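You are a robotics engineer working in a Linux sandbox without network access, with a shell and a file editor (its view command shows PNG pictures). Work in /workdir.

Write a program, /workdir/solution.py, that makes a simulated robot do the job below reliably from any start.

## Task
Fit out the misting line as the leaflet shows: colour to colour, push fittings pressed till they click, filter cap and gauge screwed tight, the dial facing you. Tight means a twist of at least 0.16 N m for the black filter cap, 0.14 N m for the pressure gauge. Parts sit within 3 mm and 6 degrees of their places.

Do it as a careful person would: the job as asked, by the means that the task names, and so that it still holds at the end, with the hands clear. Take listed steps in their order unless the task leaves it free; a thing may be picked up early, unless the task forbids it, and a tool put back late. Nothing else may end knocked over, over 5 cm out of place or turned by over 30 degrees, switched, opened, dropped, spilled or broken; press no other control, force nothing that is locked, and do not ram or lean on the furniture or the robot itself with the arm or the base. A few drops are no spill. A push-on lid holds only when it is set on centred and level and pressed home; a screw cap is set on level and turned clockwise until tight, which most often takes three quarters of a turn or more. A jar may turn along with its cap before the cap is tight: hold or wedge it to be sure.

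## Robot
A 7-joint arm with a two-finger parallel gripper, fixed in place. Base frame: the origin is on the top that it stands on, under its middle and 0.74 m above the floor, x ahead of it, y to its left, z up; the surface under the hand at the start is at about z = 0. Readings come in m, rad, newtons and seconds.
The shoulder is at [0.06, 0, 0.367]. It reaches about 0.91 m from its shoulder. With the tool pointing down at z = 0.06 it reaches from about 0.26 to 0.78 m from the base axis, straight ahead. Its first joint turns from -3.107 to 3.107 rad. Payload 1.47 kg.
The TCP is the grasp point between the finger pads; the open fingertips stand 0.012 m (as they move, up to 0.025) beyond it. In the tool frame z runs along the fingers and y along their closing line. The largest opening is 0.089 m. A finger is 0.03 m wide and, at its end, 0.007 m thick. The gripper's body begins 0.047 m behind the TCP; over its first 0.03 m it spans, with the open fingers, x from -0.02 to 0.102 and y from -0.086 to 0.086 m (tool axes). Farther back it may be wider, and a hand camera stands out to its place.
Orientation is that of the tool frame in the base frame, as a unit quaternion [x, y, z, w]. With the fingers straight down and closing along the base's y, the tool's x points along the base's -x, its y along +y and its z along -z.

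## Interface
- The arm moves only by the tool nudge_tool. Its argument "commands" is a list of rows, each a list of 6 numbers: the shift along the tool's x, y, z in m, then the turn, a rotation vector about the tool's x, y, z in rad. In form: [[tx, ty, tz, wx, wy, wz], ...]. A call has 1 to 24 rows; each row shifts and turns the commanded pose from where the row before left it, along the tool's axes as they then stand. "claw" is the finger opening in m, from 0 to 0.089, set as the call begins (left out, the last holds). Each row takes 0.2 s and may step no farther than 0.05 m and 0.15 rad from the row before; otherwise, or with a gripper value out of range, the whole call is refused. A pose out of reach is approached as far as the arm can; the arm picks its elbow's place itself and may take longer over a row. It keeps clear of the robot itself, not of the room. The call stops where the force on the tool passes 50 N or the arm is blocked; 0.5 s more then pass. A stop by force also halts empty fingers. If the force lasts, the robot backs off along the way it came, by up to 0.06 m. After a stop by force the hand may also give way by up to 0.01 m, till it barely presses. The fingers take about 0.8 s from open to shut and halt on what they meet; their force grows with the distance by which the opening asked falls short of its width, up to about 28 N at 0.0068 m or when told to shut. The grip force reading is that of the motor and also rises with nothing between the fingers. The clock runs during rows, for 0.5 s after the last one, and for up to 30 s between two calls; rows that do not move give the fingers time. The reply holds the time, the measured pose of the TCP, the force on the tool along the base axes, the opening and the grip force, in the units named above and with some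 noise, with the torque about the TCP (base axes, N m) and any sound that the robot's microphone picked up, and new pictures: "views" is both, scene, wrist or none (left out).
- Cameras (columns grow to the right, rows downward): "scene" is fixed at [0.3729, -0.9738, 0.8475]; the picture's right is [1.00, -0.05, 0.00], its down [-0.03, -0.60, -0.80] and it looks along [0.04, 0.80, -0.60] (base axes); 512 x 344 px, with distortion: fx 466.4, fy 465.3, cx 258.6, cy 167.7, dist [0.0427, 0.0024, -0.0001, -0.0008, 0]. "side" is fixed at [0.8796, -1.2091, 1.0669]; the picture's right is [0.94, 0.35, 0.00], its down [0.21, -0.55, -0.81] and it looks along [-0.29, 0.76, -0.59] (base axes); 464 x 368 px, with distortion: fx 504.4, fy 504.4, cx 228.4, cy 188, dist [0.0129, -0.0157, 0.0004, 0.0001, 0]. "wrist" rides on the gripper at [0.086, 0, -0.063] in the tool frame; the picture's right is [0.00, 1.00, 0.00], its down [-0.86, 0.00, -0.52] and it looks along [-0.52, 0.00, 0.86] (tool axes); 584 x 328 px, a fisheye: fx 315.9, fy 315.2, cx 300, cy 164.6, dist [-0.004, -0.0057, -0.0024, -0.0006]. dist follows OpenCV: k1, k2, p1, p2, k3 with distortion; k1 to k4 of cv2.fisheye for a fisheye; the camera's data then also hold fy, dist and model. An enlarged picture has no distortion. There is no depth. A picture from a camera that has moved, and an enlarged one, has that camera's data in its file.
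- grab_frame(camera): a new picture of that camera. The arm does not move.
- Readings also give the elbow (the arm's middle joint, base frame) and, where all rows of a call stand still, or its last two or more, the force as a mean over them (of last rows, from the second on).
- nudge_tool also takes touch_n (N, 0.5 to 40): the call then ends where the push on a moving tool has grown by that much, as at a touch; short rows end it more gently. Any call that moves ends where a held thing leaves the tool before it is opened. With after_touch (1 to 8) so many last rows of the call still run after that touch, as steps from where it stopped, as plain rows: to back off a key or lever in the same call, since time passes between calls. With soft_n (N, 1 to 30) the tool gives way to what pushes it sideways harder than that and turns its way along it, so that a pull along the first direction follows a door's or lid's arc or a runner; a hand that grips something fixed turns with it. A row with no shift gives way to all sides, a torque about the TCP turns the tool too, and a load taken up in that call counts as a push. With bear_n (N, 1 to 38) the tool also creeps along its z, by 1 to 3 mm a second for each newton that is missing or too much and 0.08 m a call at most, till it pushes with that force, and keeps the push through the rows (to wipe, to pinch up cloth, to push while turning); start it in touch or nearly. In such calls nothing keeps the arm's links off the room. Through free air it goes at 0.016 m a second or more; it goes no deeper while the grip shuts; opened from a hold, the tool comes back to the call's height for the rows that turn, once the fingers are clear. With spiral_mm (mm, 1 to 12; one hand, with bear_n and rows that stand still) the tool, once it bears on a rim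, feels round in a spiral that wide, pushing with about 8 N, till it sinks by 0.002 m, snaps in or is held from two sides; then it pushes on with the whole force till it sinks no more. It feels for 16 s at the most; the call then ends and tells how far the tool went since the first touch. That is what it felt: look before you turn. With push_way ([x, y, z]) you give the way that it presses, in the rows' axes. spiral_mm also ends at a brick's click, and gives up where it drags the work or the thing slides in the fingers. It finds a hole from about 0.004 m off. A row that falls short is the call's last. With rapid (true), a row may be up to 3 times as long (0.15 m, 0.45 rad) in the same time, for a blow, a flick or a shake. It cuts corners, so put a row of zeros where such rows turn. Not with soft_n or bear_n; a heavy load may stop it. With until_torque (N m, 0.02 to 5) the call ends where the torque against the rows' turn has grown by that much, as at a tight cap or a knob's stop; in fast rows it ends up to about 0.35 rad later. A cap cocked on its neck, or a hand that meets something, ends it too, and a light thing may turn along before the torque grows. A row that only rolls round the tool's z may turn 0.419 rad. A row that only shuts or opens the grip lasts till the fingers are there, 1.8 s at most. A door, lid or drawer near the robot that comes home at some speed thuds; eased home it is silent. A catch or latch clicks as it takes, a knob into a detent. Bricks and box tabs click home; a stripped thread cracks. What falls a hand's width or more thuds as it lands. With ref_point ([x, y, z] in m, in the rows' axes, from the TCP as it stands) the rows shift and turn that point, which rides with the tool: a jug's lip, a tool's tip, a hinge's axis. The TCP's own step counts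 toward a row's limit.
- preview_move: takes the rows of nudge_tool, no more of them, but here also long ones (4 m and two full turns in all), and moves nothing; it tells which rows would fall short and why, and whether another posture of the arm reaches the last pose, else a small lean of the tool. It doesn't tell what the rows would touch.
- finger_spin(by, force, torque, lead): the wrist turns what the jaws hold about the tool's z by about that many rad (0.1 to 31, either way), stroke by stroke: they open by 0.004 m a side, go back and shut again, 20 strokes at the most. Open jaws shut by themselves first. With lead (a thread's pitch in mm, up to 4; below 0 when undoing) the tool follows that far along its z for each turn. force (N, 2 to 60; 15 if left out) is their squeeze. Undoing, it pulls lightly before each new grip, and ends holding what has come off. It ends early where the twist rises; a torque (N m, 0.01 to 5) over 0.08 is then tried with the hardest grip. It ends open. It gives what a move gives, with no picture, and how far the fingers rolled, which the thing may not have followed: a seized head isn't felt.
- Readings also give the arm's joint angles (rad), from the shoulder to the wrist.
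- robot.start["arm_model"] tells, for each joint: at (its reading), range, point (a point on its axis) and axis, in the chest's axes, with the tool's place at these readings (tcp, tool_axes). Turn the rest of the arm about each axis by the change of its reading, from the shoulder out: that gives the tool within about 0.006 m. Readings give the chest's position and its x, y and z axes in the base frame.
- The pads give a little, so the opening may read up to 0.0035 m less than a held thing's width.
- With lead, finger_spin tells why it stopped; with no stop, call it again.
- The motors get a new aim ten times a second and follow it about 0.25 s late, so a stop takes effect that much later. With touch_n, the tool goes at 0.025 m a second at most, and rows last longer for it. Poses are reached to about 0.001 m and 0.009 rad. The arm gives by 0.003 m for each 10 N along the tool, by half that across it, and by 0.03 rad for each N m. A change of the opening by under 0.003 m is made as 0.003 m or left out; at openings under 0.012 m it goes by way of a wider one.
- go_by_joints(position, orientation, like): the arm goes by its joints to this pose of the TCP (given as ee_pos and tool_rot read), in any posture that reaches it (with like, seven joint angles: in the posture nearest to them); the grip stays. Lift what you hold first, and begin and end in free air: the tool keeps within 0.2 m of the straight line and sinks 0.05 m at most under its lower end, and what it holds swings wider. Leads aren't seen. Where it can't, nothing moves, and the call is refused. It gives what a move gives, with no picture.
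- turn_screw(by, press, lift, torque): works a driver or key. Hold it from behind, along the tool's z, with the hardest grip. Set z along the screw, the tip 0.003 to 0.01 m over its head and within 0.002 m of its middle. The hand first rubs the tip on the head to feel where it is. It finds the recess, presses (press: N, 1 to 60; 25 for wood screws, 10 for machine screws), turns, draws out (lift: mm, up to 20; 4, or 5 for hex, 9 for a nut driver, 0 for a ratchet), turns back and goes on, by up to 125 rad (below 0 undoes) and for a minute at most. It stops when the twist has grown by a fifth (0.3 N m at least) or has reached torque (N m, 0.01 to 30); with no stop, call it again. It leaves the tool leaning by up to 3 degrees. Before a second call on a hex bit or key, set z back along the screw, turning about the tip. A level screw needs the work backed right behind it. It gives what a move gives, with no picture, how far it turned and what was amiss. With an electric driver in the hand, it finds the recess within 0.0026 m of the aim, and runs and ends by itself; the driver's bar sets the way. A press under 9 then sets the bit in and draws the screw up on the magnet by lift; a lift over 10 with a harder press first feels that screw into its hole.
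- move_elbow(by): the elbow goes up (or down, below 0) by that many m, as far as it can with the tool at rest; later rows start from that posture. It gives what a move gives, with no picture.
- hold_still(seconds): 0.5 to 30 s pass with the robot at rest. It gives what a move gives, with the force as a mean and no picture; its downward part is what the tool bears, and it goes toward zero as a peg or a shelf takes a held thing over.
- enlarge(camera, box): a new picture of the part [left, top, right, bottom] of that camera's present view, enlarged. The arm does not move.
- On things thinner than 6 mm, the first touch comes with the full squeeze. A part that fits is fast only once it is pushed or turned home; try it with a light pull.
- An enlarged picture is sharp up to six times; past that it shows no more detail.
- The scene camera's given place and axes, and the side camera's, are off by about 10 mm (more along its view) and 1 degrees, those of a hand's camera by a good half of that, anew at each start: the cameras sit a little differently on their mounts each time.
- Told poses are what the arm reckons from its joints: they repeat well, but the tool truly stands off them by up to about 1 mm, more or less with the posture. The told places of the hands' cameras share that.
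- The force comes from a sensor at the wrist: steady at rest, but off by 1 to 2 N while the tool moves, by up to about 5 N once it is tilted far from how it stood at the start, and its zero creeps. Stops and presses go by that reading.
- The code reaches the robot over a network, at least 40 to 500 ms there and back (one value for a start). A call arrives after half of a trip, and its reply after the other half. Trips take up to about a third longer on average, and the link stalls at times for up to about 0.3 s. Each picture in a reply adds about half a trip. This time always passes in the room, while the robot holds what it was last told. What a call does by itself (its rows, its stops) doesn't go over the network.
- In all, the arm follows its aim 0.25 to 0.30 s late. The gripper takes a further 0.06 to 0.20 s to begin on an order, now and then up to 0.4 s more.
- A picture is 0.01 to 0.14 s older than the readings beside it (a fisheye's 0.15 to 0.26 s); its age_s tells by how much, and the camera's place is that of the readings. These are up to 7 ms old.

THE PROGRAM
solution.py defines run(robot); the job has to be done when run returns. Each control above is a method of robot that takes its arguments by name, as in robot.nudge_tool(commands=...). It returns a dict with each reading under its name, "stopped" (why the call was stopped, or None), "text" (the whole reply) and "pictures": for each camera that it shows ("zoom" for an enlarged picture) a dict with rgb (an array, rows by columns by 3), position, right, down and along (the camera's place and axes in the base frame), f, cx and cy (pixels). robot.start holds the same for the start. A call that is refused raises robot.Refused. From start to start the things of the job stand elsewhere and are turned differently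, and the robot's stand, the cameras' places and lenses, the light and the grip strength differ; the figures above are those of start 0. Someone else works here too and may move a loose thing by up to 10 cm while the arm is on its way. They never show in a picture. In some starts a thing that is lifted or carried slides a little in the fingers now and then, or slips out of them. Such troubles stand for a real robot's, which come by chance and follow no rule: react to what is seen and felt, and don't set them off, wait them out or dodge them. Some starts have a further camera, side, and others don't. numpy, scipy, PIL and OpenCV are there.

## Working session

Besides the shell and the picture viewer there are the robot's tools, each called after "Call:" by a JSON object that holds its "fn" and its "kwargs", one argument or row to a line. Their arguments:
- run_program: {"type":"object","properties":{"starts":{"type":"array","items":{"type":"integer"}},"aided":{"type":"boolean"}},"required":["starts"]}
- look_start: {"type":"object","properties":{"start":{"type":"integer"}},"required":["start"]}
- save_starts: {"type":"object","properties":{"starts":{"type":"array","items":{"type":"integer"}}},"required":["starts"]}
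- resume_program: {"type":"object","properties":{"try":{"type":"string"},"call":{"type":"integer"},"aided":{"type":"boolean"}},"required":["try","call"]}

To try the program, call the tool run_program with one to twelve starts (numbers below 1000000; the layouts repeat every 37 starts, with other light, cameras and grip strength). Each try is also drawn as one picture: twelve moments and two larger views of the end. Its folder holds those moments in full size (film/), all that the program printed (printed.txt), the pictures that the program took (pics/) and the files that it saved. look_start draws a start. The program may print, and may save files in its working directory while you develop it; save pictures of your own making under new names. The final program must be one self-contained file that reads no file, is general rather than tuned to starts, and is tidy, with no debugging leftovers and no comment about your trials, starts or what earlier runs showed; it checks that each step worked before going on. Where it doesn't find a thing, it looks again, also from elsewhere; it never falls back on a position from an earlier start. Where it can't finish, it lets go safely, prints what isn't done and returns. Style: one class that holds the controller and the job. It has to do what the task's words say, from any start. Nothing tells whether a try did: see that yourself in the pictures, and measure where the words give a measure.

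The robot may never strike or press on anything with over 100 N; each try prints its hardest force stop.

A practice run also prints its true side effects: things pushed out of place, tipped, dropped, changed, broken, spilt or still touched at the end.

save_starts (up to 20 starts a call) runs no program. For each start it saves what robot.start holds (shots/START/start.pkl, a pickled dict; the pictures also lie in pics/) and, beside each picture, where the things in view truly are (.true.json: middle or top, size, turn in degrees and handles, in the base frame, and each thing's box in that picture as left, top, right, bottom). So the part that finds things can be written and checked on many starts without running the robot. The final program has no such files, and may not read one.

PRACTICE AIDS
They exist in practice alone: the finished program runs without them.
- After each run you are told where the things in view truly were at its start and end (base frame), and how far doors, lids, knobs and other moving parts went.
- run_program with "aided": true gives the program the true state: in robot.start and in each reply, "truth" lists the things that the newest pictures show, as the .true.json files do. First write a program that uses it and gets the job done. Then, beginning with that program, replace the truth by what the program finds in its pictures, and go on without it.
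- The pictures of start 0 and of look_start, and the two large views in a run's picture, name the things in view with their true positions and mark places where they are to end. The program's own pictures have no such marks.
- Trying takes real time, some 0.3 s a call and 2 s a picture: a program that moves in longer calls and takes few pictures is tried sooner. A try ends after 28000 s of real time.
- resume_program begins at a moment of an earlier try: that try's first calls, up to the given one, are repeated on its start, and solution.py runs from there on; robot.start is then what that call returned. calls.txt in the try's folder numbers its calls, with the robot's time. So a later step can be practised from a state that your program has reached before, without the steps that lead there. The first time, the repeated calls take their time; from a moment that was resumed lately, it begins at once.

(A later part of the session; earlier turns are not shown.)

```bash
cd /workdir && cat src/e_robot.py src/f_grasps.py
```

```text
# ---------------------------------------------------------------- the robot

FULL_OPENING = 0.089
JOINT_POINTS = np.array([[60, 0, 367], [60, 0, 367], [60, 0, 660], [112.5, 0, 660], [35, 0, 1002.5], [35, 0, 1002.5],
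                         [-41, 0, 1099.5], [-41, 0, 1249.3]]) * MM
JOINT_RANGES = np.array([[-3.05, 3.05], [-2.02, 2.05], [-3.05, 3.05], [-0.05, 3.15], [-3.05, 3.05], [-1.65, 3.1],
                         [-3.05, 3.05]])
# Balls round the links of the upright arm: the joint that carries it, middle and radius in mm.
ARM_BALLS = np.array([
    (1, 60, 0, 367, 68), (1, 60, 80, 367, 60), (1, 60, 70, 450, 62), (1, 60, 0, 510, 56), (2, 70, 0, 590, 56),
    (2, 112, 0, 660, 60), (3, 112, -70, 660, 55), (3, 55, -60, 710, 55), (3, 35, -5, 780, 52), (4, 35, 0, 840, 48),
    (4, 35, -25, 895, 48), (4, 35, -45, 950, 46), (4, 35, -60, 1002, 46), (5, 35, 25, 1002, 52), (5, -41, 0, 970, 46),
    (5, -5, 0, 1005, 48), (5, -41, 0, 1040, 44), (6, -41, 0, 1085, 44)])
HAND_BALLS = np.array([(0, 0, -110, 52), (0, 0, -55, 52), (0, 0, 0, 35), (92, 0, -76, 24)])
STAND = [block((-125, -125, 0), (145, 215, 100)), lathe([(100, 0, "any"), (100, 66, "any"), (430, 66, "any"),
                                                         (430, 0, "any")], shift(0.06, 0, 0), 20)]
POST = [block((-125, 145, 100), (-65, 205, 1000), step=100)]
MOUNT = pose(np.c_[[0, 1, 0], [-0.8556, 0, -0.5177], [-0.5177, 0, 0.8556]], (0.0855, 0, -0.063))


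def knuckle_swing(opening):
    return np.arcsin((35.465 - (88.9 - opening / MM) / 2) / 55)


def finger_tip(opening):
    """How far the fingertips stand beyond the TCP."""
    return (55 * np.cos(knuckle_swing(opening)) - 30) * MM


@lru_cache(None)
def hand_shape(opening_mm):
    """The hand in the tool frame; the finger ends come first."""
    half, tip = opening_mm / 2, finger_tip(opening_mm * MM) / MM
    swing = knuckle_swing(opening_mm * MM)
    shape = [block((-15.5, s * half, tip - 21), (15.5, s * (half + 7), tip), step=4) for s in (1, -1)]
    for s in (1, -1):
        knuckle = shift(0, s * 0.035, -0.091) @ turn(-s * swing * EAST)
        shape += [block((-15.5, s * half, tip - 40), (15.5, s * (half + 14), tip - 21), step=6),
                  block((-16, s * half, tip - 55), (16, s * (half + 22), tip - 39), step=7),
                  block((-16, s * (half + 5), tip - 69), (16, s * (half + 33), tip - 52), step=8),
                  block((-7, s * -6, 0), (7, s * 24, 48), frame=knuckle)]
    return shape + [
        block((-24, -53, -80), (24, 53, -47)), block((-32, -53, -115), (32, 53, -80), step=14),
        block((-39, -50, -150), (39, 50, -115), step=14), block((-61, -22, -130), (-36, 22, -73), step=14),
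        block((-14, -14, -30), (14, 14, 0), frame=MOUNT), block((-7, 0, -28), (7, 85, -12), frame=MOUNT)]


@lru_cache(None)
def hand_points(opening_mm):
    """Points on the hand, and the margin that each keeps for the coarseness of the model."""
    ends, rest = hull_points(hand_shape(opening_mm)[:2]), hull_points(hand_shape(opening_mm)[2:])
    return np.vstack([ends, rest]), np.r_[np.zeros(len(ends)), 4 * MM * ramp(rest[:, 2], 0, -0.06)]


def hand_gaps(frames, opening, obstacles, reach=0.015):
    """How far the hand, at each of frames, keeps off the obstacles."""
    points, margins = hand_points(round(opening / MM))
    return (distance(obstacles, carry_each(frames, points), reach + 4 * MM) - margins).min(1)


def link_frames(joints):
    """For rows of joint angles: the turn and the joint point of every link, then those of the tool."""
    rot, point = np.tile(np.eye(3), (len(joints), 1, 1)), np.tile(JOINT_POINTS[0], (len(joints), 1))
    rots, points = [], []
    for j, angle in enumerate(joints.T[..., None]):
        a, b = ((0, 1), (2, 0))[j % 2]
        cos, sin, first, second, rot = np.cos(angle), np.sin(angle), rot[..., a], rot[..., b], rot.copy()
        rot[..., a], rot[..., b] = cos * first + sin * second, cos * second - sin * first
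        rots.append(rot)
        points.append(point)
        point = point + rot @ (JOINT_POINTS[j + 1] - JOINT_POINTS[j])
    return np.stack(rots + [rot * [-1, -1, 1]], 1), np.stack(points + [point], 1)


def tool_frames(joints):
    rots, points = link_frames(np.atleast_2d(joints))
    frames = np.tile(np.eye(4), (len(rots), 1, 1))
    frames[:, :3, :3], frames[:, :3, 3] = rots[:, -1], points[:, -1]
    return frames


def jacobians(rots, points):
    axes = np.stack([rots[:, j, :, 2 - j % 2] for j in range(7)], 1)
    return np.concatenate([np.cross(axes, points[:, -1:] - points[:, :-1]), axes], 2).transpose(0, 2, 1)


def arm_balls(rots, points):
    link = ARM_BALLS[:, 0]
    return points[:, link] + np.einsum("nbij,bj->nbi", rots[:, link], ARM_BALLS[:, 1:4] * MM - JOINT_POINTS[link])


def solve_joints(frames, joints, rounds=30, relax=1.0):
    """Joint angles that bring the tool to frames, starting from joints, and what each misses by."""
    joints, scale = np.array(joints, float), np.repeat([1, 0.3], 3)
    for left in range(rounds, -1, -1):
        rots, points = link_frames(joints)
        spin = Rotation.from_matrix(frames[:, :3, :3] @ rots[:, -1].transpose(0, 2, 1)).as_rotvec()
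        error = np.c_[frames[:, :3, 3] - points[:, -1], spin] * scale
        if not left:
            return joints, np.linalg.norm(error, axis=1)
        jacobian = jacobians(rots, points) * scale[:, None]
        drift = np.clip(joints, *(JOINT_RANGES.T + [[0.4], [-0.4]])) - joints
        drift[:, 2] -= 0.1 * joints[:, 2]
        drift *= 0.5 * relax * (left > 6)
        push = np.linalg.solve(jacobian @ jacobian.transpose(0, 2, 1) + 1e-4 * np.eye(6),
                               error[..., None] - jacobian @ drift[..., None])
        step = drift + (jacobian.transpose(0, 2, 1) @ push)[..., 0]
        joints += step / np.maximum(1, 2 * abs(step).max(1, keepdims=True))
        if relax:
            joints[:, ::2] = wrap(joints[:, ::2])
        joints[:, 1::2] = np.clip(joints[:, 1::2], *JOINT_RANGES[1::2].T)


def moved_joints(joints, frames):
    """Joint angles at frames that lie near the tool's pose at joints, without a change of posture."""
    return solve_joints(frames, np.broadcast_to(joints, (len(frames), 7)), 12, 0)


def arm_gaps(joints, obstacles):
    """How far the arm's links keep off the obstacles, the bench, the robot's stand and the robot itself."""
    rots, points = link_frames(joints)
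    balls, radii = arm_balls(rots, points), ARM_BALLS[:, 4] * MM
    hand = HAND_BALLS[:, :3] * MM @ rots[:, -1].transpose(0, 2, 1) + points[:, -1:]
    room = np.minimum(distance(obstacles + STAND, balls[:, 8:], 0.12), balls[:, 8:, 2]) - radii[8:]
    post = distance(POST, balls, 0.12) - radii - 0.015
    wrist = np.linalg.norm(balls[:, 11:, None] - balls[:, None, :5], axis=3) - radii[11:, None] - radii[:5]
    folded = np.linalg.norm(hand[:, :, None] - balls[:, None, :12], axis=3) - HAND_BALLS[:, 3:] * MM - radii[:12]
    return np.min([gaps.reshape(len(joints), -1).min(1) for gaps in (room, post, wrist, folded)], axis=0)


def strain(joints, obstacles):
    """The cost of postures: near joint limits, stretched out, twisted or close to something."""
    margins = np.minimum(joints - JOINT_RANGES[:, 0], JOINT_RANGES[:, 1] - joints) + [0, 0, 0, 0.1, 0, 0, 0]
    gaps = arm_gaps(joints, obstacles)
    cost = (ramp(margins, 0.5, 0.1).sum(1) + 1.5 * ramp(gaps, 0.05, 0.01) + ramp(joints[:, 3], 0.8, 0.3)
            + ramp(joints[:, 1], -0.7, -1.3) + 0.15 * abs(joints[:, 2]) + 0.1 * abs(joints[:, 4]))
    return np.where((margins.min(1) > 0.12) & (gaps > 0.01) & (joints[:, 3] > 0.3), cost, np.inf)


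def postures(frames, obstacles, now):
    """The best joint angles for each of frames and their cost, infinite where there are none."""
    seeds = np.array([(-0.7 * swing, 0.2, swing, 1.9, roll, 1, 0)
                      for swing in (-0.8, 0, 0.8) for roll in (-1.5, 0, 1.5, 3)])
    wrists = carry_each(frames, -0.25 * UP[None])[:, 0]
    seeds = seeds + np.arctan2(wrists[:, 1], wrists[:, 0] - JOINT_POINTS[0, 0])[:, None, None] * np.eye(7)[0]
    joints, miss = solve_joints(np.repeat(frames, seeds.shape[1], 0), seeds.reshape(-1, 7))
    cost = np.where(miss < 1e-3, strain(joints, obstacles) + 0.04 * abs(joints - now).sum(1), np.inf)
    best = cost.reshape(len(frames), -1).argmin(1) + np.arange(len(frames)) * seeds.shape[1]
    return joints[best], cost[best]


# ---------------------------------------------------------------- grasps

PITCHES = np.radians(np.arange(-165, 181, 15))
BENCH = [block((-2000, -2000, -100), (2000, 2000, 0), step=2000)]


def pinches(name):
    """Ways to pinch a part: closing direction, middle and half length of the line of touch, width, cost."""
    ways = []
    for low, high, radius, cost in PARTS[name].bands:
        touch = 8 * EAST if low == high else (high - low) / 2 * UP
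        ways.append((NORTH, (low + high) / 2 * UP * MM, touch * MM, 2 * radius * MM, cost))
    if name == "gauge":
        ways += [(np.array([0, np.cos(a), np.sin(a)]), middle_of(name), 8 * MM * EAST, 44 * MM, 0.5)
                 for a in (-0.8, -0.4, 0.4, 0.8)]
    elif length_of(name) < 0.07:
        ways.append((UP, middle_of(name), 4 * MM * EAST, length_of(name), 0.8))
    return ways


@lru_cache(None)
def grasps_of(name):
    """Tool poses in the part's frame at which the pads hold it and the hand touches it nowhere else."""
    found = []
    for way, (closing, middle, touch, width, cost) in enumerate(pinches(name)):
        tip, line = finger_tip(width), middle + np.linspace(-1, 1, 17)[:, None] * touch
        points, margins = hand_points(round(width / MM))
        for index, pitch in enumerate(PITCHES):
            base = pose(pos=middle) @ turn(pitch * closing) @ pose(np.c_[-EAST, closing, np.cross(closing, EAST)])
            for side, depth in itertools.product((0, -4, 4, -8, 8, -11, 11), (3, 4.5, 6, 8, 10, 13)):
                frame = base @ shift(side * MM, 0, depth * MM - tip)
                local = carry(inverse(frame), line)
                inside = np.minimum(15 * MM - abs(local[:, 0]), tip - local[:, 2])
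                held = np.mean(inside > 1.5 * MM) * 2 * np.linalg.norm(touch)
                if held > 5 * MM and inside.max() > 3.5 * MM and (
                        distance(SHAPES[name], carry(frame, points), 5 * MM) - margins).min() > -0.7 * MM:
                    price = cost + ramp(held, 0.013, 0.004) + 0.6 * ramp(inside.mean(), 0.008, 0.001) + 0.01 * abs(side)
                    found += [SimpleNamespace(frame=frame, width=width, opening=min(width + slack, FULL_OPENING),
                                              cost=price + extra, family=way * len(PITCHES) + index)
                              for slack, extra in ((14 * MM, 0), (7 * MM, 0.5))]
    return sorted(found, key=lambda grasp: grasp.cost)


def like(name, frame, other):
    """A part's pose, turned about the part's own axis to match another one if that makes no difference."""
    return frame if name == "gauge" else aimed(frame[:3, 2], other[:3, 0], frame[:3, 3])


def spun(frame):
    """A pose turned every way about its axis, at no cost."""
    return [(frame @ turn(roll * UP), 0) for roll in np.arange(24) * np.pi / 12]


def twins(name, frame):
    """Poses in which a resting part looks the same, each with the cost of gripping it that way."""
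    axis = frame[:3, 2]
    if name == "gauge":
        return [(frame @ turn(roll * UP), 0) for roll in (0, np.pi)]
    if abs(axis[2]) > 0.7:
        return spun(frame)
    return [(aimed(axis, UP, frame[:3, 3]) @ turn((roll + lean) * UP), 2 * abs(lean))
            for roll in (0, np.pi) for lean in (0, -0.25, 0.25, -0.5, 0.5)]


def stances(name, grasps, poses, obstacles, supports, now, hover):
    """What each grasp costs at each of a part's poses, which come with costs of their own.

    The table holds lower bounds from the arm's postures. Its function best(g) also weighs how close
    the hand comes to things, and gives the least cost of grasp g and the index of that pose.
    """
    frames = np.array([frame for frame, _ in poses]) @ np.array([grasp.frame for grasp in grasps])[:, None]
    corners = np.array([[(x, side * (grasp.width / 2 + 7 * MM), finger_tip(grasp.width))
                         for x in (-15.5 * MM, 15.5 * MM) for side in (1, -1)] for grasp in grasps])
    low = np.einsum("gpj,gcj->gpc", frames[:, :, 2, :3], corners).min(2) + frames[:, :, 2, 3]
    usable = (low > 1.3 * MM) & (frames[:, :, 2, 3] - 0.15 * frames[:, :, 2, 2] > 0.06) & (frames[:, :, 2, 2] < 0.15)
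    bounds, joints = np.full(usable.shape, np.inf), np.zeros(usable.shape + (7,))
    rows, columns = np.nonzero(usable)
    if len(rows):
        families = np.array([grasp.family for grasp in grasps])
        _, first, group = np.unique(families[rows] * len(poses) + columns, return_index=True, return_inverse=True)
        samples = frames[rows[first], columns[first]]
        angles, cost = postures(samples, obstacles, now)
        above, miss = solve_joints(shift(0, 0, hover) @ samples, angles, 8, 0)
        cost = np.where((miss < 1e-3) & np.isfinite(strain(above, obstacles)), cost, np.inf)
        cost += 0.6 * np.arccos(np.clip(-samples[:, 2, 2], -1, 1)) ** 2 + 0.3 * ramp(samples[:, 2, 0], 0, -1)
        bounds[rows, columns], joints[rows, columns] = cost[group], angles[group]
        bounds += [cost for _, cost in poses]

    @lru_cache(None)
    def best(g):
        least = (np.inf, None)
        for p in np.argsort(bounds[g]):
            if bounds[g, p] >= least[0] - 0.1:
                break
            cost = bounds[g, p] + crowding(frames[g, p], grasps[g], obstacles + STAND, supports,
                                           placed(SHAPES[name], poses[p][0]))
            least = (cost, p) if cost < least[0] else least
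        return least

    return SimpleNamespace(bounds=bounds, frames=frames, joints=joints, best=best)


def crowding(frame, grasp, obstacles, supports, own):
    """The cost of how close the hand comes to obstacles as it comes down to frame and shuts.

    The supports of the part, and its own solids, may be passed closely.
    """
    frames = np.array([shift(0, 0, height) @ frame for height in (0, 0.008, 0.02, 0.035)])
    if min(hand_gaps(frames[:1], opening, supports, 2 * MM)[0] for opening in (grasp.opening, grasp.width)) < 1.2 * MM:
        return np.inf
    gap = min(hand_gaps(frames[:1], grasp.width, obstacles)[0], hand_gaps(frames, grasp.opening, obstacles).min())
    if gap < MM or hand_gaps(frames[1:], grasp.opening, own, 2 * MM).min() < 0:
        return np.inf
    return 0.5 * ramp(gap, 0.015, 0.005) + 1.5 * ramp(gap, 0.005, 0.001)


def cheapest(grasps, *tables, patience=150):
    """The grasp that costs least over the tables, as far as patience goes after the first: its cost and index."""
    bounds = np.array([grasp.cost for grasp in grasps]) + sum(table.bounds.min(1) for table in tables)
    least = (np.inf, None)
    for g in np.argsort(bounds):
        patience -= least[1] is not None
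        if bounds[g] >= least[0] - 0.1 or patience < 0:
            break
        cost = grasps[g].cost
        for table in tables:
            cost += table.best(g)[0] if cost < least[0] else 0
        least = (cost, g) if cost < least[0] else least
    return least
```

```bash
cd /workdir && sed -n 1,380p src/g_fitter.py
```

```text
# ---------------------------------------------------------------- the job

HOVER, WIDE = 0.05, 0.064
TIGHT = 0.3
STILL = [0.0] * 6
SURVEY = [0.06 * EAST + 0.42 * heading(angle) for angle in (0.7, 0, -0.7)]
# Where the camera looks for loose parts, in the line's frame, and from how high.
LOOKOUTS = [(x, y, height) for height in (0.5, 0.35) for y in (0.05, -0.17) for x in (-0.25, 0.25, 0)]
# For calibration: the first of three ports in view, from how far, at what lean and from which side.
SIGHTINGS = [(3, 0.5, 0, 0), (0, 0.22, 0, 0), (2, 0.26, 0.5, 0), (4, 0.26, 0.6, -np.pi / 2), (0, 0.26, 0.6, np.pi / 2),
             (2, 0.26, 0.6, np.pi), (3, 0.22, 0, np.pi), (3, 0.5, 0, np.pi)]
LEVEL, UPRIGHT = [3 * MM, 3 * MM, 0, 0, 0, 0], [2 * MM, 2 * MM, 0.7 * MM, 0, 0, 0]


def slab(height):
    return [block((-2000, -2000, 0), (2000, 2000, height / MM), step=2000)]


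def floats(values):
    return [float(value) for value in values]


class Fitter:
    """Drives the robot, keeps what is known of the bench and fits the parts. Mishaps are RuntimeErrors."""

    def __init__(self, robot):
        self.robot = robot
        self.held, self.clicks = None, 0
        self.read(robot.start)
        self.lens = make_view(robot.start["pictures"]["wrist"])
        self.mount = inverse(self.tool) @ self.lens.told
        self.correction, self.balance = np.eye(4), 1
        self.line = self.leaflet = None
        self.fixed, self.holder = [], []
        self.unseen = slab(0.28)
        self.places = {}
        self.fitted = []
        self.last_seen = None
        self.chance = np.random.default_rng(0)

    def things(self, *without):
        """The solids of all that is known to stand on the bench, but for the named parts."""
        return self.fixed + self.holder + [solid for name, frame in self.places.items() if name not in without
                                           for solid in placed(SHAPES[name], frame)]

    def note_line(self, line):
        self.line = line
        self.fixed = placed(LINE + SURROUNDS, line) + placed(LEAFLET, self.leaflet)
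        self.places.update({name: line @ shift(x * MM, 0, 0) for name, x in PORTS.items()})

    # ------------------------------------------------------------ moving

    def read(self, reply):
        self.tool = pose(Rotation.from_quat(reply["tool_rot"]).as_matrix(), reply["ee_pos"])
        self.joints, self.opening = np.array(reply["joint angles"]), reply["opening"]
        self.wrench = np.r_[reply.get("mean force", reply["wrist_force"]), reply["ft_torque"]]
        self.short = any(key.startswith("out of reach") for key in reply)
        self.clicks += any(sound in str(reply.get("heard")) for sound in ("snap", "click"))
        if self.held and self.opening < 2 * MM:
            self.held, self.last_seen = None, self.tool[:3, 3]
            raise RuntimeError("it has slipped out of the fingers")
        return reply["stopped"]

    def nudge(self, rows, **options):
        return self.read(self.robot.nudge_tool(commands=[floats(row) for row in rows], **options))

    def claw(self, opening):
        for _ in range(3):
            if not self.nudge([STILL], claw=float(opening)) and self.opening > opening - 3.5 * MM:
                return

    def glide(self, target, pace=0.03, **options):
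        """Move in a straight line, by pace each row; returns why the move was stopped, if it was."""
        step = twist(inverse(self.tool) @ target)
        count = int(max(np.linalg.norm(step[:3]) / pace, np.linalg.norm(step[3:]) / 0.12)) + 1
        rows = [np.r_[step[:3] @ turn(step[3:] * k / count)[:3, :3], step[3:]] / count for k in range(count)] + [STILL]
        for first in range(0, len(rows), 24):
            stopped = self.nudge(rows[first:first + 24], **options)
            if stopped:
                return stopped

    def approach(self, target, point=np.zeros(3), gain=1.0, **options):
        """Move through free air to bring a point of the tool to where target puts it. Returns what it misses by."""
        miss = carry(target, point) - carry(self.tool, point)
        # A joint overshoots whenever it reverses, so the slightest turns are left out.
        aligned = np.linalg.norm(twist(inverse(self.tool) @ target)[3:]) < 0.012
        if self.glide(shift(gain * miss) @ self.tool if aligned else target, **options):
            raise RuntimeError("the hand met something")
        return np.linalg.norm(carry(target, point) - carry(self.tool, point))

    def settle(self, target, within=0.6 * MM, **options):
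        miss = np.linalg.norm(target[:3, 3] - self.tool[:3, 3])
        for _ in range(3):
            miss = self.approach(target, gain=0.5 if miss < 1.5 * MM else 1, **options)
            if miss < within:
                return
        if miss > within + 2 * MM:
            raise RuntimeError("a pose is out of reach")

    def rise(self, height, **options):
        return self.glide(shift(0, 0, height) @ self.tool, **options)

    def gaps(self, joints, obstacles):
        """How far the arm, the hand and its load keep off things in each of these postures."""
        points = hand_points(round(min(self.opening, FULL_OPENING) / MM))[0][::3]
        if self.held:
            points = np.vstack([points, carry(self.held.frame, hull_points(SHAPES[self.held.name])[::9])])
        hand = distance(obstacles + STAND + POST + BENCH, carry_each(tool_frames(joints), points), 0.03)
        return np.minimum(hand.min(1), arm_gaps(joints, obstacles) + 0.01)

    def overhead(self, frame, joints):
        """The lowest pose straight above frame from which the arm can swing clear of loose things, and its joints."""
        frames = np.array([shift(0, 0, height) @ frame for height in np.arange(0, 0.27, 0.02)])
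        angles, miss = moved_joints(joints, frames)
        things = self.things() + self.unseen
        reached = np.logical_and.accumulate(np.r_[True, ((miss < 1e-3) & np.isfinite(strain(angles, things)))[1:]])
        clear = self.gaps(angles[reached], things + slab(0.125)) > 0.022
        index = clear.argmax() if clear.any() else reached.sum() - 1
        return frames[index], angles[index]

    def route(self, first, last, detour):
        """Postures between which the joints can run evenly with nothing in the way."""
        for height in (0.125, 0.07, 0.0):
            things = self.things() + self.unseen + slab(height)
            need = min(0.02, self.gaps(np.array([first, last]), things).min() - 0.003)
            for attempt in range(detour, 150 if need > 0.008 or not height else 0):
                vias = first + np.linspace(0, 1, 2 + min(attempt, 1 + attempt % 2))[1:-1, None] * (last - first)
                if attempt % 4 == 3:
                    vias = np.array([first, last])
                    vias[:, [1, 3]] += self.chance.uniform(0, min(attempt / 40, 1)) * ([0, 1.5] - vias[:, [1, 3]])
                elif attempt:
                    vias += self.chance.normal(0, min(attempt / 100, 0.7), vias.shape)
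                    raised = shift(0, 0, self.chance.uniform(0, 0.25)) @ tool_frames(vias)
                    vias = np.clip(solve_joints(raised, vias, 4, 0)[0], *(JOINT_RANGES.T + [[0.15], [-0.15]]))
                path = np.vstack([first, vias, last])
                if all(self.gaps(np.vstack([np.linspace(a, b, 2 + int(abs(b - a).max() / pitch))
                                            for a, b in zip(path, path[1:])]), things).min() > need
                       for pitch in (0.4, 0.05)):
                    return path
        raise RuntimeError("no free way for the arm")

    def travel(self, frame, joints):
        """Rise, swing over to above frame and come down to it."""
        above, _ = self.overhead(self.tool, self.joints)
        if above[2, 3] > self.tool[2, 3] + MM:
            self.glide(above)
        last = self.overhead(frame, joints)[1]
        for detour in (0, 20, 30, 40):
            path = self.route(self.joints, last, detour)
            try:
                for a, b in zip(path, path[1:]):
                    for angles in np.linspace(a, b, 2 + int(abs(b - a).max() / 0.8))[1:]:
                        self.swing(angles)
            except self.robot.Refused:
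                continue
            return self.settle(frame, 2 * MM)
        raise RuntimeError("the arm refuses the way")

    def swing(self, joints, splits=3):
        """Go to a posture by the joints, in shorter steps if the robot refuses."""
        frame = tool_frames(joints)[0]
        quaternion = Rotation.from_matrix(frame[:3, :3]).as_quat()
        try:
            reply = self.robot.go_by_joints(position=floats(frame[:3, 3]), orientation=floats(quaternion),
                                            like=floats(joints))
        except self.robot.Refused:
            if not splits:
                raise
            self.swing((self.joints + joints) / 2, splits - 1)
            return self.swing(joints, splits - 1)
        if self.read(reply):
            raise RuntimeError("the arm was stopped on its way")

    # ------------------------------------------------------------ looking

    def view_of(self, picture):
        view = make_view(picture, self.correction, self.balance)
        view.tool = view.told @ inverse(self.mount)
        view.hand = placed(hand_shape(round(min(self.opening, FULL_OPENING) / MM))[:-2], view.tool)
        return view

    def wide(self):
        view = self.view_of(self.robot.grab_frame(camera="wrist")["pictures"]["wrist"])
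        load = placed(SHAPES[self.held.name], view.tool @ self.held.frame) if self.held else []
        view.hidden = covered(view, view.hand + load)
        return view

    def lens_at(self, tool):
        return SimpleNamespace(**{**vars(self.lens), "frame": tool @ self.mount @ self.correction})

    def zoom(self, point, half):
        """An enlarged view of what lies within half of a point, or None if the camera doesn't see the point."""
        lens = self.lens_at(self.tool)
        pixel, size = project(lens, point), np.array(lens.rgb.shape[1::-1])
        if not framed(lens, pixel):
            return None
        side = int(np.clip(2 * half * pixels_per_metre(lens, point), 80, size[1]))
        corner = np.clip(pixel - side / 2, 0, size - side).astype(int)
        box = [int(edge) for edge in (*corner, *(corner + side))]
        return self.view_of(self.robot.enlarge(camera="wrist", box=box)["pictures"]["zoom"])

    def look_at(self, point, reach, lean=0.0, sides=None, without=()):
        """Bring the camera to reach from a point, leaning from the vertical towards the best of sides."""
        sides = spaced(0, 2 * np.pi, 0.4) if sides is None else sides
        cameras = [aimed(-np.cos(lean) * UP - np.sin(lean) * heading(side), heading(side - np.pi / 2), point)
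                   for side in sides]
        frames = np.array([camera @ shift(0, 0, -reach) @ inverse(self.mount) for camera in cameras])
        things = self.things() + self.unseen
        joints, cost = postures(frames, things, self.joints)
        cost += 0.1 * abs(joints - self.joints).sum(1)
        cost += [2 * ~in_sight(point[None] + 0.01 * UP, (frame @ self.mount)[:3, 3], self.things(*without))[0]
                 for frame in frames]
        cost[self.gaps(joints, things) < 0.025] = np.inf
        for k in np.argsort(cost)[:min(3, np.isfinite(cost).sum())]:
            with suppress(RuntimeError):
                self.travel(frames[k], joints[k])
                return True
        return False

    def survey(self):
        """Find the line and the leaflet from high up."""
        views = []
        for point in sorted(SURVEY, key=lambda p: p[1] * -np.sign(self.tool[1, 3])) + [
                0.06 * EAST + r * heading(angle) for r in (0.5, 0.3) for angle in (-1.1, -0.35, 0.35, 1.1)]:
            if self.look_at(point, 0.55, sides=bearing(point - 0.06 * EAST) + np.array([0, np.pi])):
                views.append(self.wide())
            if len(views) >= len(SURVEY):
                self.balance = white_balance([view.rgb for view in views])
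                for view in views:
                    view.balance, view.cache = self.balance, {}
                line = find_line(views)
                if line is not None:
                    self.leaflet, self.unseen = find_leaflet(views, line), slab(0.12)
                    return self.note_line(line)
        raise RuntimeError("the line is not to be seen")

    def calibrate(self):
        """Find how the camera truly sits on the hand, and the line's exact pose, by sighting the ports all round."""
        shots, away = [], bearing(self.line[:3, 1])
        for first, reach, lean, side in SIGHTINGS:
            names = list(PORTS)[first:first + 3]
            middle = top_of(names[1], self.places[names[1]])
            if self.look_at(middle, reach, lean, away + side + np.linspace(-0.9, 0.9, 7), names):
                view = self.zoom(middle, 0.095)
                shots += [(view, name) for name in names]
        for radius in (0.016, 0.003):
            sightings = []
            for view, name in shots:
                view.frame = view.told @ self.correction
                fit = best_fit(SHAPES[name], [self.places[name]], view, self.things(name) + view.hand, radius, LEVEL)
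                if fit.merit > 0.55:
                    point = top_of(name, shift(PORTS[name] * MM, 0, 0))
                    sightings.append((view, point, project(view, top_of(name, fit.frame))))
            if len(sightings) < 9:
                raise RuntimeError("the ports are not to be made out")
            self.correction, line, self.miss = camera_correction(sightings, self.line)
            self.note_line(line)

    def resting_fit(self, name, view, pixel, radius):
        """The best fit among all the ways in which a part can rest with its middle near a pixel."""
        point = on_level(view, pixel, 0.02) * [1, 1, 0] + 0.005 * UP
        floors = [round(solid.bounds[1, 2], 3) for solid in placed([BOARD], self.line) + self.holder
                  if distance([solid], point) < 0.008]
        guesses = [shift(on_level(view, pixel, middle[2]) - middle) @ frame for floor in [0] + floors
                   for frame in rest_poses(name, floor) for middle in [carry(frame, middle_of(name))]]
        walls = self.fixed + [solid for other in list(PORTS) + self.fitted
                              for solid in placed(SHAPES[other], self.places[other])]
        return best_fit(SHAPES[name], guesses, view, walls + view.hand, radius, slack_of(name), walls=walls)

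    def measure(self, name):
        """Correct a loose part's pose from an enlarged view. Returns the view, or None if the part isn't there."""
        frame = self.places[name]
        view = self.zoom(centre_of(name, frame), length_of(name) / 2 + 0.018)
        if view:
            fit = best_fit(SHAPES[name], [frame], view, self.things(name) + view.hand, 0.008, slack_of(name))
            if fit.merit < 0.82:
                rival = self.resting_fit(name, view, project(view, carry(frame, middle_of(name))), 0.014)
                fit = rival if rival.rank > fit.rank + 0.04 else fit
            if fit.merit > 0.5:
                self.places[name] = like(name, fit.frame, frame)
                return view

    def examine(self, name):
        """Measure a part that may lie askew from two sides."""
        sights, sides = [], spaced(0, 2 * np.pi, 0.4)
        for _ in range(2):
            if self.look_at(centre_of(name, self.places[name]), 0.24, 0.45, sides, [name]):
                view = self.measure(name)
                sights += [(view, self.things(name) + view.hand)] if view else []
                sides = sides[np.cos(sides - bearing(-(self.tool @ self.mount)[:3, 2])) < 0.1]
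        if sights:
            frame = self.places[name]
            fitted, _ = refine(SHAPES[name], frame, sights, [3 * MM] * 3 + [0.15] * 3, shift(centre_of(name, frame)))
            self.places[name] = like(name, fitted, frame)

    def scan(self):
        """From where the camera is, forget loose parts that are gone and pick out those that are missing."""
        view = self.wide()
        loose = [name for name in PARTS if name not in self.fitted and not (self.held and self.held.name == name)]
        for name in [name for name in loose if name in self.places]:
            frame, screens = self.places[name], self.things(name) + view.hand + STAND
            points = carry(frame, hull_points(SHAPES[name])[::25])
            shown = framed(view, project(view, points), 10) & in_sight(points, view.frame[:3, 3], screens)
            if shown.mean() > 0.7 and np.linalg.norm(points[0] - view.frame[:3, 3]) < 0.33 and (
                    slide_search(SHAPES[name], frame, view, screens, 3 * MM)[0] < 0.45 and not self.measure(name)):
                del self.places[name]
        for paint in dict.fromkeys(PARTS[name].paint for name in loose if name not in self.places):
            names = [name for name in loose if PARTS[name].paint == paint]
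            pixels = spots(view, paint, 0.045 if paint == "black" else 0.022, self.explained(view))
            points = on_level(view, pixels, 0.02)
            near = (abs(carry(inverse(self.line), points)[:, :2]) < [0.6, 0.42]).all(1) & (points[:, 0] > -0.08)
            for pixel in pixels[near & framed(view, pixels, 12)][:len(names) + 2]:
                if any(name not in self.places for name in names) and not self.explained(view)[pixel[1], pixel[0]]:
                    self.identify(names, view, pixel)

    def explained(self, view):
        """The mask of the pixels that show known things other than wood."""
        solids = [solid for solid in self.things() if solid.section is not None or 0.03 < solid.bounds[1, 2] < 1]
        return covered(view, solids + STAND + POST) | view.hidden

    def identify(self, names, wide, pixel):
        """See which of the named parts shows at a pixel of a wide view, and note its pose."""
        point = on_level(wide, pixel, 0.02)
        view = self.zoom(point, 0.065)
        fits = {name: self.resting_fit(name, view, project(view, point), 0.025) for name in names if view}
        name = max(fits, key=lambda name: fits[name].rank, default=None)
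        if name and fits[name].merit > (0.75 if name in self.places else 0.55):
            self.places[name] = fits[name].frame
            self.note_holder()

    def note_holder(self):
        """The holder lies under the risers for as long as two of them stand in it."""
        standing = [(50 * MM * offset, self.places[name][:3, 3]) for offset, name in
                    ((-1, "green riser"), (0, "blue riser"), (1, "yellow riser"))
                    if name in self.places and name not in self.fitted and self.places[name][2, 2] > 0.9]
        if len(standing) > 1:
            (near, first), (far, last) = standing[0], standing[-1]
            if abs(np.linalg.norm(last - first) - (far - near)) < 6 * MM:
                self.holder = placed(HOLDER, level_pose(*first[:2], bearing(last - first)) @ shift(-near, 0, 0))

    def search(self, names, near=None):
        """Look from one place after another until the named parts are found. Returns whether they are."""
        points = [(carry(self.line, [x, y, 0]), height) for x, y, height in LOOKOUTS]
        for point, height in ([] if near is None else [(near * [1, 1, 0], 0.35)]) + points:
            if self.look_at(point, height):
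                self.scan()
            if all(name in self.places for name in names):
                return True
        return False

    # ------------------------------------------------------------ carrying

    def seat(self, name, above=0.0):
        return self.line @ shift(0, 0, above) @ PARTS[name].seat

    def bench_table(self, name, grasps, poses):
        return stances(name, grasps, poses, self.things(name), BENCH, self.joints, HOVER)

    def line_table(self, name, grasps):
        part = PARTS[name]
        return stances(name, grasps, spun(self.seat(name, part.rest)), self.things(name, part.base),
                       placed(SHAPES[part.base], self.places[part.base]), self.joints, part.travel + 0.02)

    def resting_places(self, name):
        """Some of the ways in which a part can rest on a free spot of the bench."""
        points = carry(self.line, [(x, y, 0.01) for x in spaced(-0.1, 0.4, 0.03) for y in spaced(-0.17, 0.14, 0.03)])
        room = distance(self.things(name) + STAND, points, 0.13) - 0.2 * abs(np.linalg.norm(points, axis=1) - 0.5)
        rests = rest_poses(name, 0)
        rests = [frame for frame in rests if frame[2, 2] > 0.9 and frame[2, 3] < MM] + rests[::1 + len(rests) // 8]
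        return [shift(points[room.argmax()] * [1, 1, 0]) @ frame for frame in rests]

    def layovers(self, name, onward):
        """Resting poses on a free spot of the bench, each with the cost of going on to the line from there."""
        grasps, poses = grasps_of(name), []
        for rest in self.resting_places(name):
            cost, _ = cheapest(grasps, self.bench_table(name, grasps, twins(name, rest)), onward, patience=10)
            if np.isfinite(cost):
                poses += [(frame, cost + extra) for frame, extra in twins(name, rest)]
        return poses
```

```bash
cd /workdir && sed -n 381,760p src/g_fitter.py
```

```text
    def fetch(self, name):
        """Pick a part up, by way of a layover if it can't go straight to its place."""
        grasps = grasps_of(name)
        if name == "gauge":
            self.examine(name)
        source, target = self.bench_table(name, grasps, twins(name, self.places[name])), self.line_table(name, grasps)
        cost, g = cheapest(grasps, source, target)
        if cost > 6:
            poses = self.layovers(name, target)
            detour, h = cheapest(grasps, source, self.bench_table(name, grasps, poses)) if poses else (np.inf, None)
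            if detour - 3 < cost:
                self.pick(name, grasps[h], source, h)
                return self.put_down(poses)
        if g is None:
            raise RuntimeError(f"no way to take hold of the {name}")
        self.pick(name, grasps[g], source, g)

    def pick(self, name, grasp, table, g):
        """Take a part with a planned grasp and lift it."""
        p = table.best(g)[1]
        relative = inverse(self.places[name]) @ table.frames[g, p]
        before, self.last_seen = self.places[name], centre_of(name, self.places[name])
        self.claw(grasp.opening)
        self.travel(shift(0, 0, HOVER) @ table.frames[g, p], table.joints[g, p])
        self.scan()
        if name in self.places and not self.measure(name):
            del self.places[name]
        if name not in self.places or (abs(twist(inverse(before) @ self.places[name])) > [0.01] * 3 + [0.2] * 3).any():
            raise RuntimeError("it is not where it was")
        frame = self.places[name] @ relative
        if hand_gaps(frame[None], grasp.opening, self.things(name))[0] < 0:
            raise RuntimeError(f"there is no room round the {name}")
        self.settle(shift(0, 0, 0.03) @ frame, MM, touch_n=6)
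        self.settle(frame, 0.5 * MM, touch_n=6)
        self.claw(0)
        del self.places[name]
        if abs(self.opening - grasp.width) > 4 * MM:
            self.claw(grasp.opening)
            raise RuntimeError(f"the grip on the {name} failed")
        self.held = SimpleNamespace(name=name, frame=inverse(relative), width=self.opening, opening=grasp.opening,
                                    misses=0, drift=np.zeros(3))
        if self.rise(0.03, touch_n=15):
            raise RuntimeError(f"the {name} is caught")
        self.inspect()

    def inspect(self):
        """Measure how the held part sits in the fingers."""
        held = self.held
        view = self.zoom(centre_of(held.name, self.tool @ held.frame), length_of(held.name) / 2 + 0.012)
        pinch = (finger_tip(held.width) - 8 * MM) * UP
        for swings, radius in (([0], 3 * MM), (np.arange(-1.5, 1.6, 0.12), 0.015)):
            if view:
                fit = best_fit(SHAPES[held.name], [view.tool @ about(pinch, a * NORTH) @ held.frame for a in swings],
                               view, view.hand, radius, [2 * MM, 0.5 * MM, 2 * MM, 0.02, 0.08, 0.02], view.tool)
                if fit.merit > 0.5:
                    held.frame = like(held.name, inverse(view.tool) @ fit.frame, held.frame)
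                    return

    def grasp(self):
        held = self.held
        return SimpleNamespace(frame=inverse(held.frame), width=held.width, opening=held.opening, family=0)

    def bring(self, table, hover):
        """Carry the held part to above the best pose of a table. Returns that pose, or None if there is none."""
        p = table.best(0)[1]
        if p is not None:
            self.travel(shift(0, 0, hover) @ table.frames[0, p], table.joints[0, p])
            return table.frames[0, p] @ self.held.frame

    def let_go(self):
        held, self.held = self.held, None
        self.places[held.name] = self.tool @ held.frame
        self.claw(held.opening)
        self.rise(0.04, touch_n=8)

    def put_down(self, poses):
        """Set the held part down gently in the best of poses."""
        goal = self.bring(self.bench_table(self.held.name, [self.grasp()], poses), HOVER)
        if goal is None:
            raise RuntimeError(f"no place to put the {self.held.name} down")
        self.inspect()
        self.settle(shift(0, 0, 3 * MM) @ goal @ inverse(self.held.frame), MM, touch_n=5)
        for _ in range(3):
            if self.rise(-1.5 * MM, touch_n=2):
                break
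        self.let_go()

    def sight_base(self, name):
        """How far the part's base stands from its noted place as the hand now reckons, measured from two sides."""
        base = PARTS[name].base
        shape, frame, others = SHAPES[base], self.places[base], self.things(base)
        points, spot = carry(frame, hull_points(shape)), top_of(base, frame)
        points = points[points[:, 2] > spot[2] - 0.012][::4]
        options, sights = [], []
        for offset in [np.zeros(3)] + [0.025 * heading(angle) for angle in spaced(0, 2 * np.pi, 0.8)]:
            tool = shift(offset) @ self.tool
            lens, load = self.lens_at(tool), placed(SHAPES[name], tool @ self.held.frame)
            screens = others + load + placed(hand_shape(round(self.held.width / MM)), tool)[:-2]
            shown = in_sight(points, lens.frame[:3, 3], screens) & framed(lens, project(lens, points), 10)
            joints, miss = moved_joints(self.joints, tool[None])
            if not offset.any() or (miss[0] < 1e-3 and self.gaps(joints, self.things())[0] > 6 * MM):
                options.append((shown.mean(), unit(lens.frame[:3, 3] - spot), tool))
        pair = max(itertools.combinations(options, 2), default=options,
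                   key=lambda two: np.sqrt(two[0][0] * two[1][0]) * (0.3 + angle_between(two[0][1], two[1][1])))
        for _, _, tool in pair:
            self.settle(tool, 3 * MM)
            view = self.zoom(spot - 5 * MM * UP, shape[0].half[0] + 0.012)
            if view:
                screens = others + placed(SHAPES[name], view.tool @ self.held.frame) + view.hand
                fit = best_fit(shape, [frame], view, screens, 4 * MM, UPRIGHT, np.eye(4))
                if fit.merit > 0.5:
                    frame, sights = fit.frame, sights + [(view, screens)]
        if len(sights) > 1:
            frame, _ = refine(shape, frame, sights, UPRIGHT)
        return top_of(base, frame) - spot

    def present(self, name):
        """Hold the part true just over its base. Returns False if the grip doesn't allow that."""
        part, held = PARTS[name], self.held
        goal = self.bring(self.line_table(name, [self.grasp()]), part.travel - part.rest + 0.02)
        if goal is None:
            return False
        held.drift = self.sight_base(name)
        entry = pose(goal[:3, :3], self.seat(name, part.travel)[:3, 3] + held.drift)
        for height, look in ((18, False), (11, True), (7, True), (4, False), (1.5, False)):
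            if look:
                self.inspect()
            self.approach(shift(0, 0, height * MM) @ entry @ inverse(held.frame), held.frame[:3, 3], touch_n=5)
        return True

    # ------------------------------------------------------------ fitting

    def proud(self, name):
        """How far a part, held or standing on its base, is above its seat."""
        frame = shift(-self.held.drift) @ self.tool @ self.held.frame if self.held else self.places[name]
        return frame[2, 3] - self.seat(name)[2, 3]

    def push(self, most, depth):
        """Push straight down, giving way sideways, until a click, a force of most or that depth; then ease off."""
        self.nudge([STILL] * 2)
        zero, clicks, deepest, free = self.wrench[:3], self.clicks, self.tool[2, 3] - depth, 3
        for _ in range(60):
            force = self.wrench[:3] - zero
            if force[2] > most or self.clicks > clicks or self.tool[2, 3] < deepest + MM:
                break
            free = free + 1 if np.linalg.norm(force) < 1.2 else 0
            if free > 3:
                self.rise(deepest - self.tool[2, 3], pace=1.5 * MM, touch_n=2)
                free = 0
            else:
                self.step(np.r_[0.1 * force[:2], -1])
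        height = self.tool[2, 3]
        self.step((self.wrench[:3] - zero) * [0.15, 0.15, 0.28])
        return height

    def step(self, millimetres):
        """Shift the hand's aim along the base axes, and wait for a steady force."""
        self.nudge([np.r_[MM * millimetres @ self.tool[:3, :3], 0, 0, 0], STILL, STILL])

    def set_in(self, name):
        """Start the held part on its base and let go of it. After two misses it is put down for a new grip."""
        part, held = PARTS[name], self.held
        held.misses += 1
        if held.misses > 2 or not self.present(name):
            return self.put_down(self.layovers(name, self.line_table(name, grasps_of(name))))
        self.clicks = 0
        self.push(7, self.proud(name) + 3 * MM)
        if self.proud(name) > part.rest + 2.5 * MM:
            self.nudge([STILL] * 3, bear_n=9, spiral_mm=2, push_way=floats(-self.tool[2, :3]))
        proud = self.proud(name)
        if not -2.5 * MM < proud < part.rest + 2.5 * MM:
            self.rise(part.travel + 0.015)
            raise RuntimeError("it doesn't go in")
        self.let_go()
        self.note_seated(name, proud)
        self.fitted.append(name)

    def note_seated(self, name, proud):
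        self.places[name] = aimed(UP, self.places[name][:3, 0], self.seat(name, proud)[:3, 3])

    def over(self, name, height, x_axis):
        """The pose of the hand pointing down along a part's axis, at a height over its seat."""
        return aimed(-UP, x_axis, self.seat(name, height)[:3, 3])

    def turning_range(self, name, joints):
        """The span of the last joint, about its angle in joints, over which the open hand turns freely round a part."""
        rows, things = np.tile(joints, (59, 1)), self.things(name, PARTS[name].base)
        rows[:, 6] = angles = np.linspace(-2.9, 2.9, 59)
        frames = tool_frames(rows)
        blocked = angles[(hand_gaps(frames, WIDE, STAND + POST) < 0.005) | (hand_gaps(frames, WIDE, things, 2 * MM) < 0)
                         | (arm_gaps(rows, things) < 0.01)]
        below, above = blocked[blocked < joints[6]], blocked[blocked >= joints[6]]
        return np.array([below.max(initial=-3) + 0.1, above.min(initial=3) - 0.1])

    def hover(self, name, height, opening, angles):
        """Bring the hand over a part on its base, turned to the best of angles; an open hand needs room to turn."""
        frames = np.array([self.over(name, height, heading(angle)) for angle in angles])
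        things = self.things(name, PARTS[name].base)
        joints, cost = postures(frames, things, self.joints)
        gaps = hand_gaps(frames, opening, things + STAND, 0.03)
        cost += np.where(gaps > 0, 3 * ramp(gaps, 0.03, 0), np.inf)
        for k in np.flatnonzero(np.isfinite(cost)) if opening else ():
            cost[k] += 4 * ramp(np.ptp(self.turning_range(name, joints[k])), 3.5, 1.5) ** 2
        if np.isinf(cost.min()):
            raise RuntimeError("the hand can't get over it")
        self.travel(shift(0, 0, 0.04) @ frames[cost.argmin()], joints[cost.argmin()])
        self.claw(opening)
        self.settle(frames[cost.argmin()], touch_n=6)

    def press(self, name, most):
        """Press on a part with the shut fingertips, and note how high it stands then."""
        home, gap = length_of(name) + finger_tip(0), max(self.proud(name), 0) + 4 * MM
        self.hover(name, home + gap, 0, spaced(0, 2 * np.pi, 0.4))
        proud = self.push(most, gap + 6 * MM) - self.seat(name, home)[2, 3]
        self.note_seated(name, proud)
        self.rise(0.02)
        if proud < -4 * MM:
            self.give_up(name)

    def give_up(self, name):
        self.fitted.remove(name)
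        self.last_seen = self.places.pop(name)[:3, 3]
        raise RuntimeError("it has come off its base")

    def grip_height(self, name):
        return np.clip(self.proud(name), 0, PARTS[name].rest) + middle_of(name)[2] + 0.015

    def grip(self, name):
        """Shut the fingers on the cap or the gauge from above. Returns the twist that is read with no load."""
        self.settle(self.over(name, self.grip_height(name), self.tool[:3, 0]), touch_n=6)
        idle = self.wrench[5]
        self.claw(0)
        if self.opening < 0.014:
            self.give_up(name)
        return idle

    def regrip(self, name, limit):
        """Open the fingers, turn back towards a limit of the last joint, and grip again; the gauge by whole quarters."""
        step = np.pi / 2 if name == "gauge" else 0.1
        angle = step * int((limit - self.joints[6]) / step)
        if abs(angle) < 0.3:
            raise RuntimeError("the hand has no room to turn")
        count = int(abs(angle) / 0.4) + 1
        self.claw(WIDE)
        self.nudge([[0, 0, 0, 0, 0, angle / count]] * count + [STILL])
        return self.grip(name)

    def roll(self, name, angle, lead, **options):
        """Turn the gripped part slowly, clockwise from above if the angle is positive, and sink by lead each turn."""
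        count, before = int(abs(angle) / 0.1) + 1, self.tool
        row = np.array([0, 0, lead / (2 * np.pi), 0, 0, 1])
        stopped = self.nudge([row * angle / count] * count + [STILL] * 2, **options)
        turned = wrap(bearing(before[:3, 0]) - bearing(self.tool[:3, 0]))
        self.places[name] = self.places[name] @ screw(-row * turned)
        return stopped

    def askew(self):
        """By how much the gauge has to turn clockwise for its dial to face the front."""
        return wrap(bearing(self.places["gauge"][:3, 0]) - bearing(self.line[:3, 1]))

    def face_dial(self):
        """The gauge comes tight as it stood when its thread caught, so lift it, turn it to the front and set it in."""
        for _ in range(8):
            span = self.turning_range("gauge", self.joints)
            error = wrap(bearing(self.tool[:3, 0]) - bearing(self.places["gauge"][:3, 0]))
            self.places["gauge"] = self.places["gauge"] @ turn(wrap(4 * error) / 4 * UP)
            if self.rise(5 * MM, touch_n=8):
                self.roll("gauge", -0.3, 0, until_torque=0.2)
                continue
            self.roll("gauge", np.clip(self.askew(), *np.clip(span - self.joints[6], -2, 2)), 0)
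            self.push(4, 0.012)
            if abs(self.askew()) < 0.02:
                return
            if min(self.joints[6] - span[0], span[1] - self.joints[6]) < 0.1:
                self.regrip("gauge", span[int(self.askew() < 0)])
        raise RuntimeError("the dial can't be turned to the front")

    def screw_in(self, name):
        """Screw a started part in, stroke by stroke, and tighten it in small steps."""
        angles = bearing(self.places[name][:3, 0]) + np.arange(0, 6.2, np.pi / (2 if name == "gauge" else 6))
        self.hover(name, self.grip_height(name), WIDE, angles)
        try:
            idle, torque, careful, snug = self.grip(name), 0, 0, 0
            if name == "gauge":
                self.face_dial()
            low, high = self.turning_range(name, self.joints)
            while self.proud(name) > -3 * PARTS[name].lead:
                if high - self.joints[6] < 0.1 or self.short:
                    idle = self.regrip(name, low)
                    low, high = self.turning_range(name, self.joints)
                if careful > 0:
                    stopped = self.roll(name, 0.04 if torque < 0.2 else 0.015, PARTS[name].lead)
                else:
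                    stopped = self.roll(name, min(high - self.joints[6], 2), PARTS[name].lead, until_torque=0.1)
                torque = self.wrench[5] - idle
                careful, snug = 4 if stopped or torque > 0.06 else careful - 1, snug + (torque > 0.2)
                if torque > TIGHT or snug > 25:
                    return
            raise RuntimeError("it doesn't come tight")
        finally:
            self.claw(WIDE)
            self.rise(0.04)

    def fasten(self, name):
        """Make a started part fast, and feel that it is home."""
        if PARTS[name].lead:
            self.screw_in(name)
        clicks = not PARTS[name].lead and name != "screen"
        self.press(name, 44 if clicks and not self.clicks else 6)
        if self.proud(name) > 2.2 * MM or (clicks and not self.clicks):
            raise RuntimeError("it isn't home")
        self.note_seated(name, 0)

    def fit(self, name):
        """Take a part from wherever it is to its place, trying again after mishaps. Returns whether it is fast."""
        self.last_seen = None
        mishaps = 0
        for _ in range(40):
            try:
                if name in self.fitted:
                    self.fasten(name)
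                    return True
                if self.held:
                    self.set_in(name)
                elif name in self.places:
                    self.fetch(name)
                elif not self.search([name], self.last_seen):
                    raise RuntimeError("it is not to be seen")
            except (RuntimeError, self.robot.Refused) as mishap:
                print(f"{name}: {mishap}")
                mishaps += 1
                if mishaps > 7:
                    break
        return False

    def take_stock(self):
        """Find the line, calibrate the camera on it and look for the parts. Returns whether the line was found."""
        for _ in range(3):
            try:
                self.survey()
                self.calibrate()
            except (RuntimeError, self.robot.Refused) as mishap:
                print(mishap)
                continue
            self.search(list(PARTS))
            self.unseen = []
            return True
        return False

    def withdraw(self):
        """Put down whatever is held and lift the hand clear."""
        with suppress(RuntimeError, self.robot.Refused):
            if self.held:
                name = self.held.name
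                self.put_down([twin for rest in self.resting_places(name) for twin in twins(name, rest)])
        with suppress(RuntimeError, self.robot.Refused):
            if self.held:
                self.rise(-self.tool[2, 3], pace=2 * MM, touch_n=3)
                self.let_go()
            self.rise(0.1, touch_n=10)

    def work(self):
        """Fit the parts in their order. Returns the names of those that are not fitted."""
        left = list(PARTS)
        if self.take_stock():
            while left and self.fit(left[0]):
                left.pop(0)
        self.withdraw()
        return left


def run(robot):
    left = Fitter(robot).work()
    print("Not fitted: " + ", ".join(left) if left else "The misting line is fitted out.")
```

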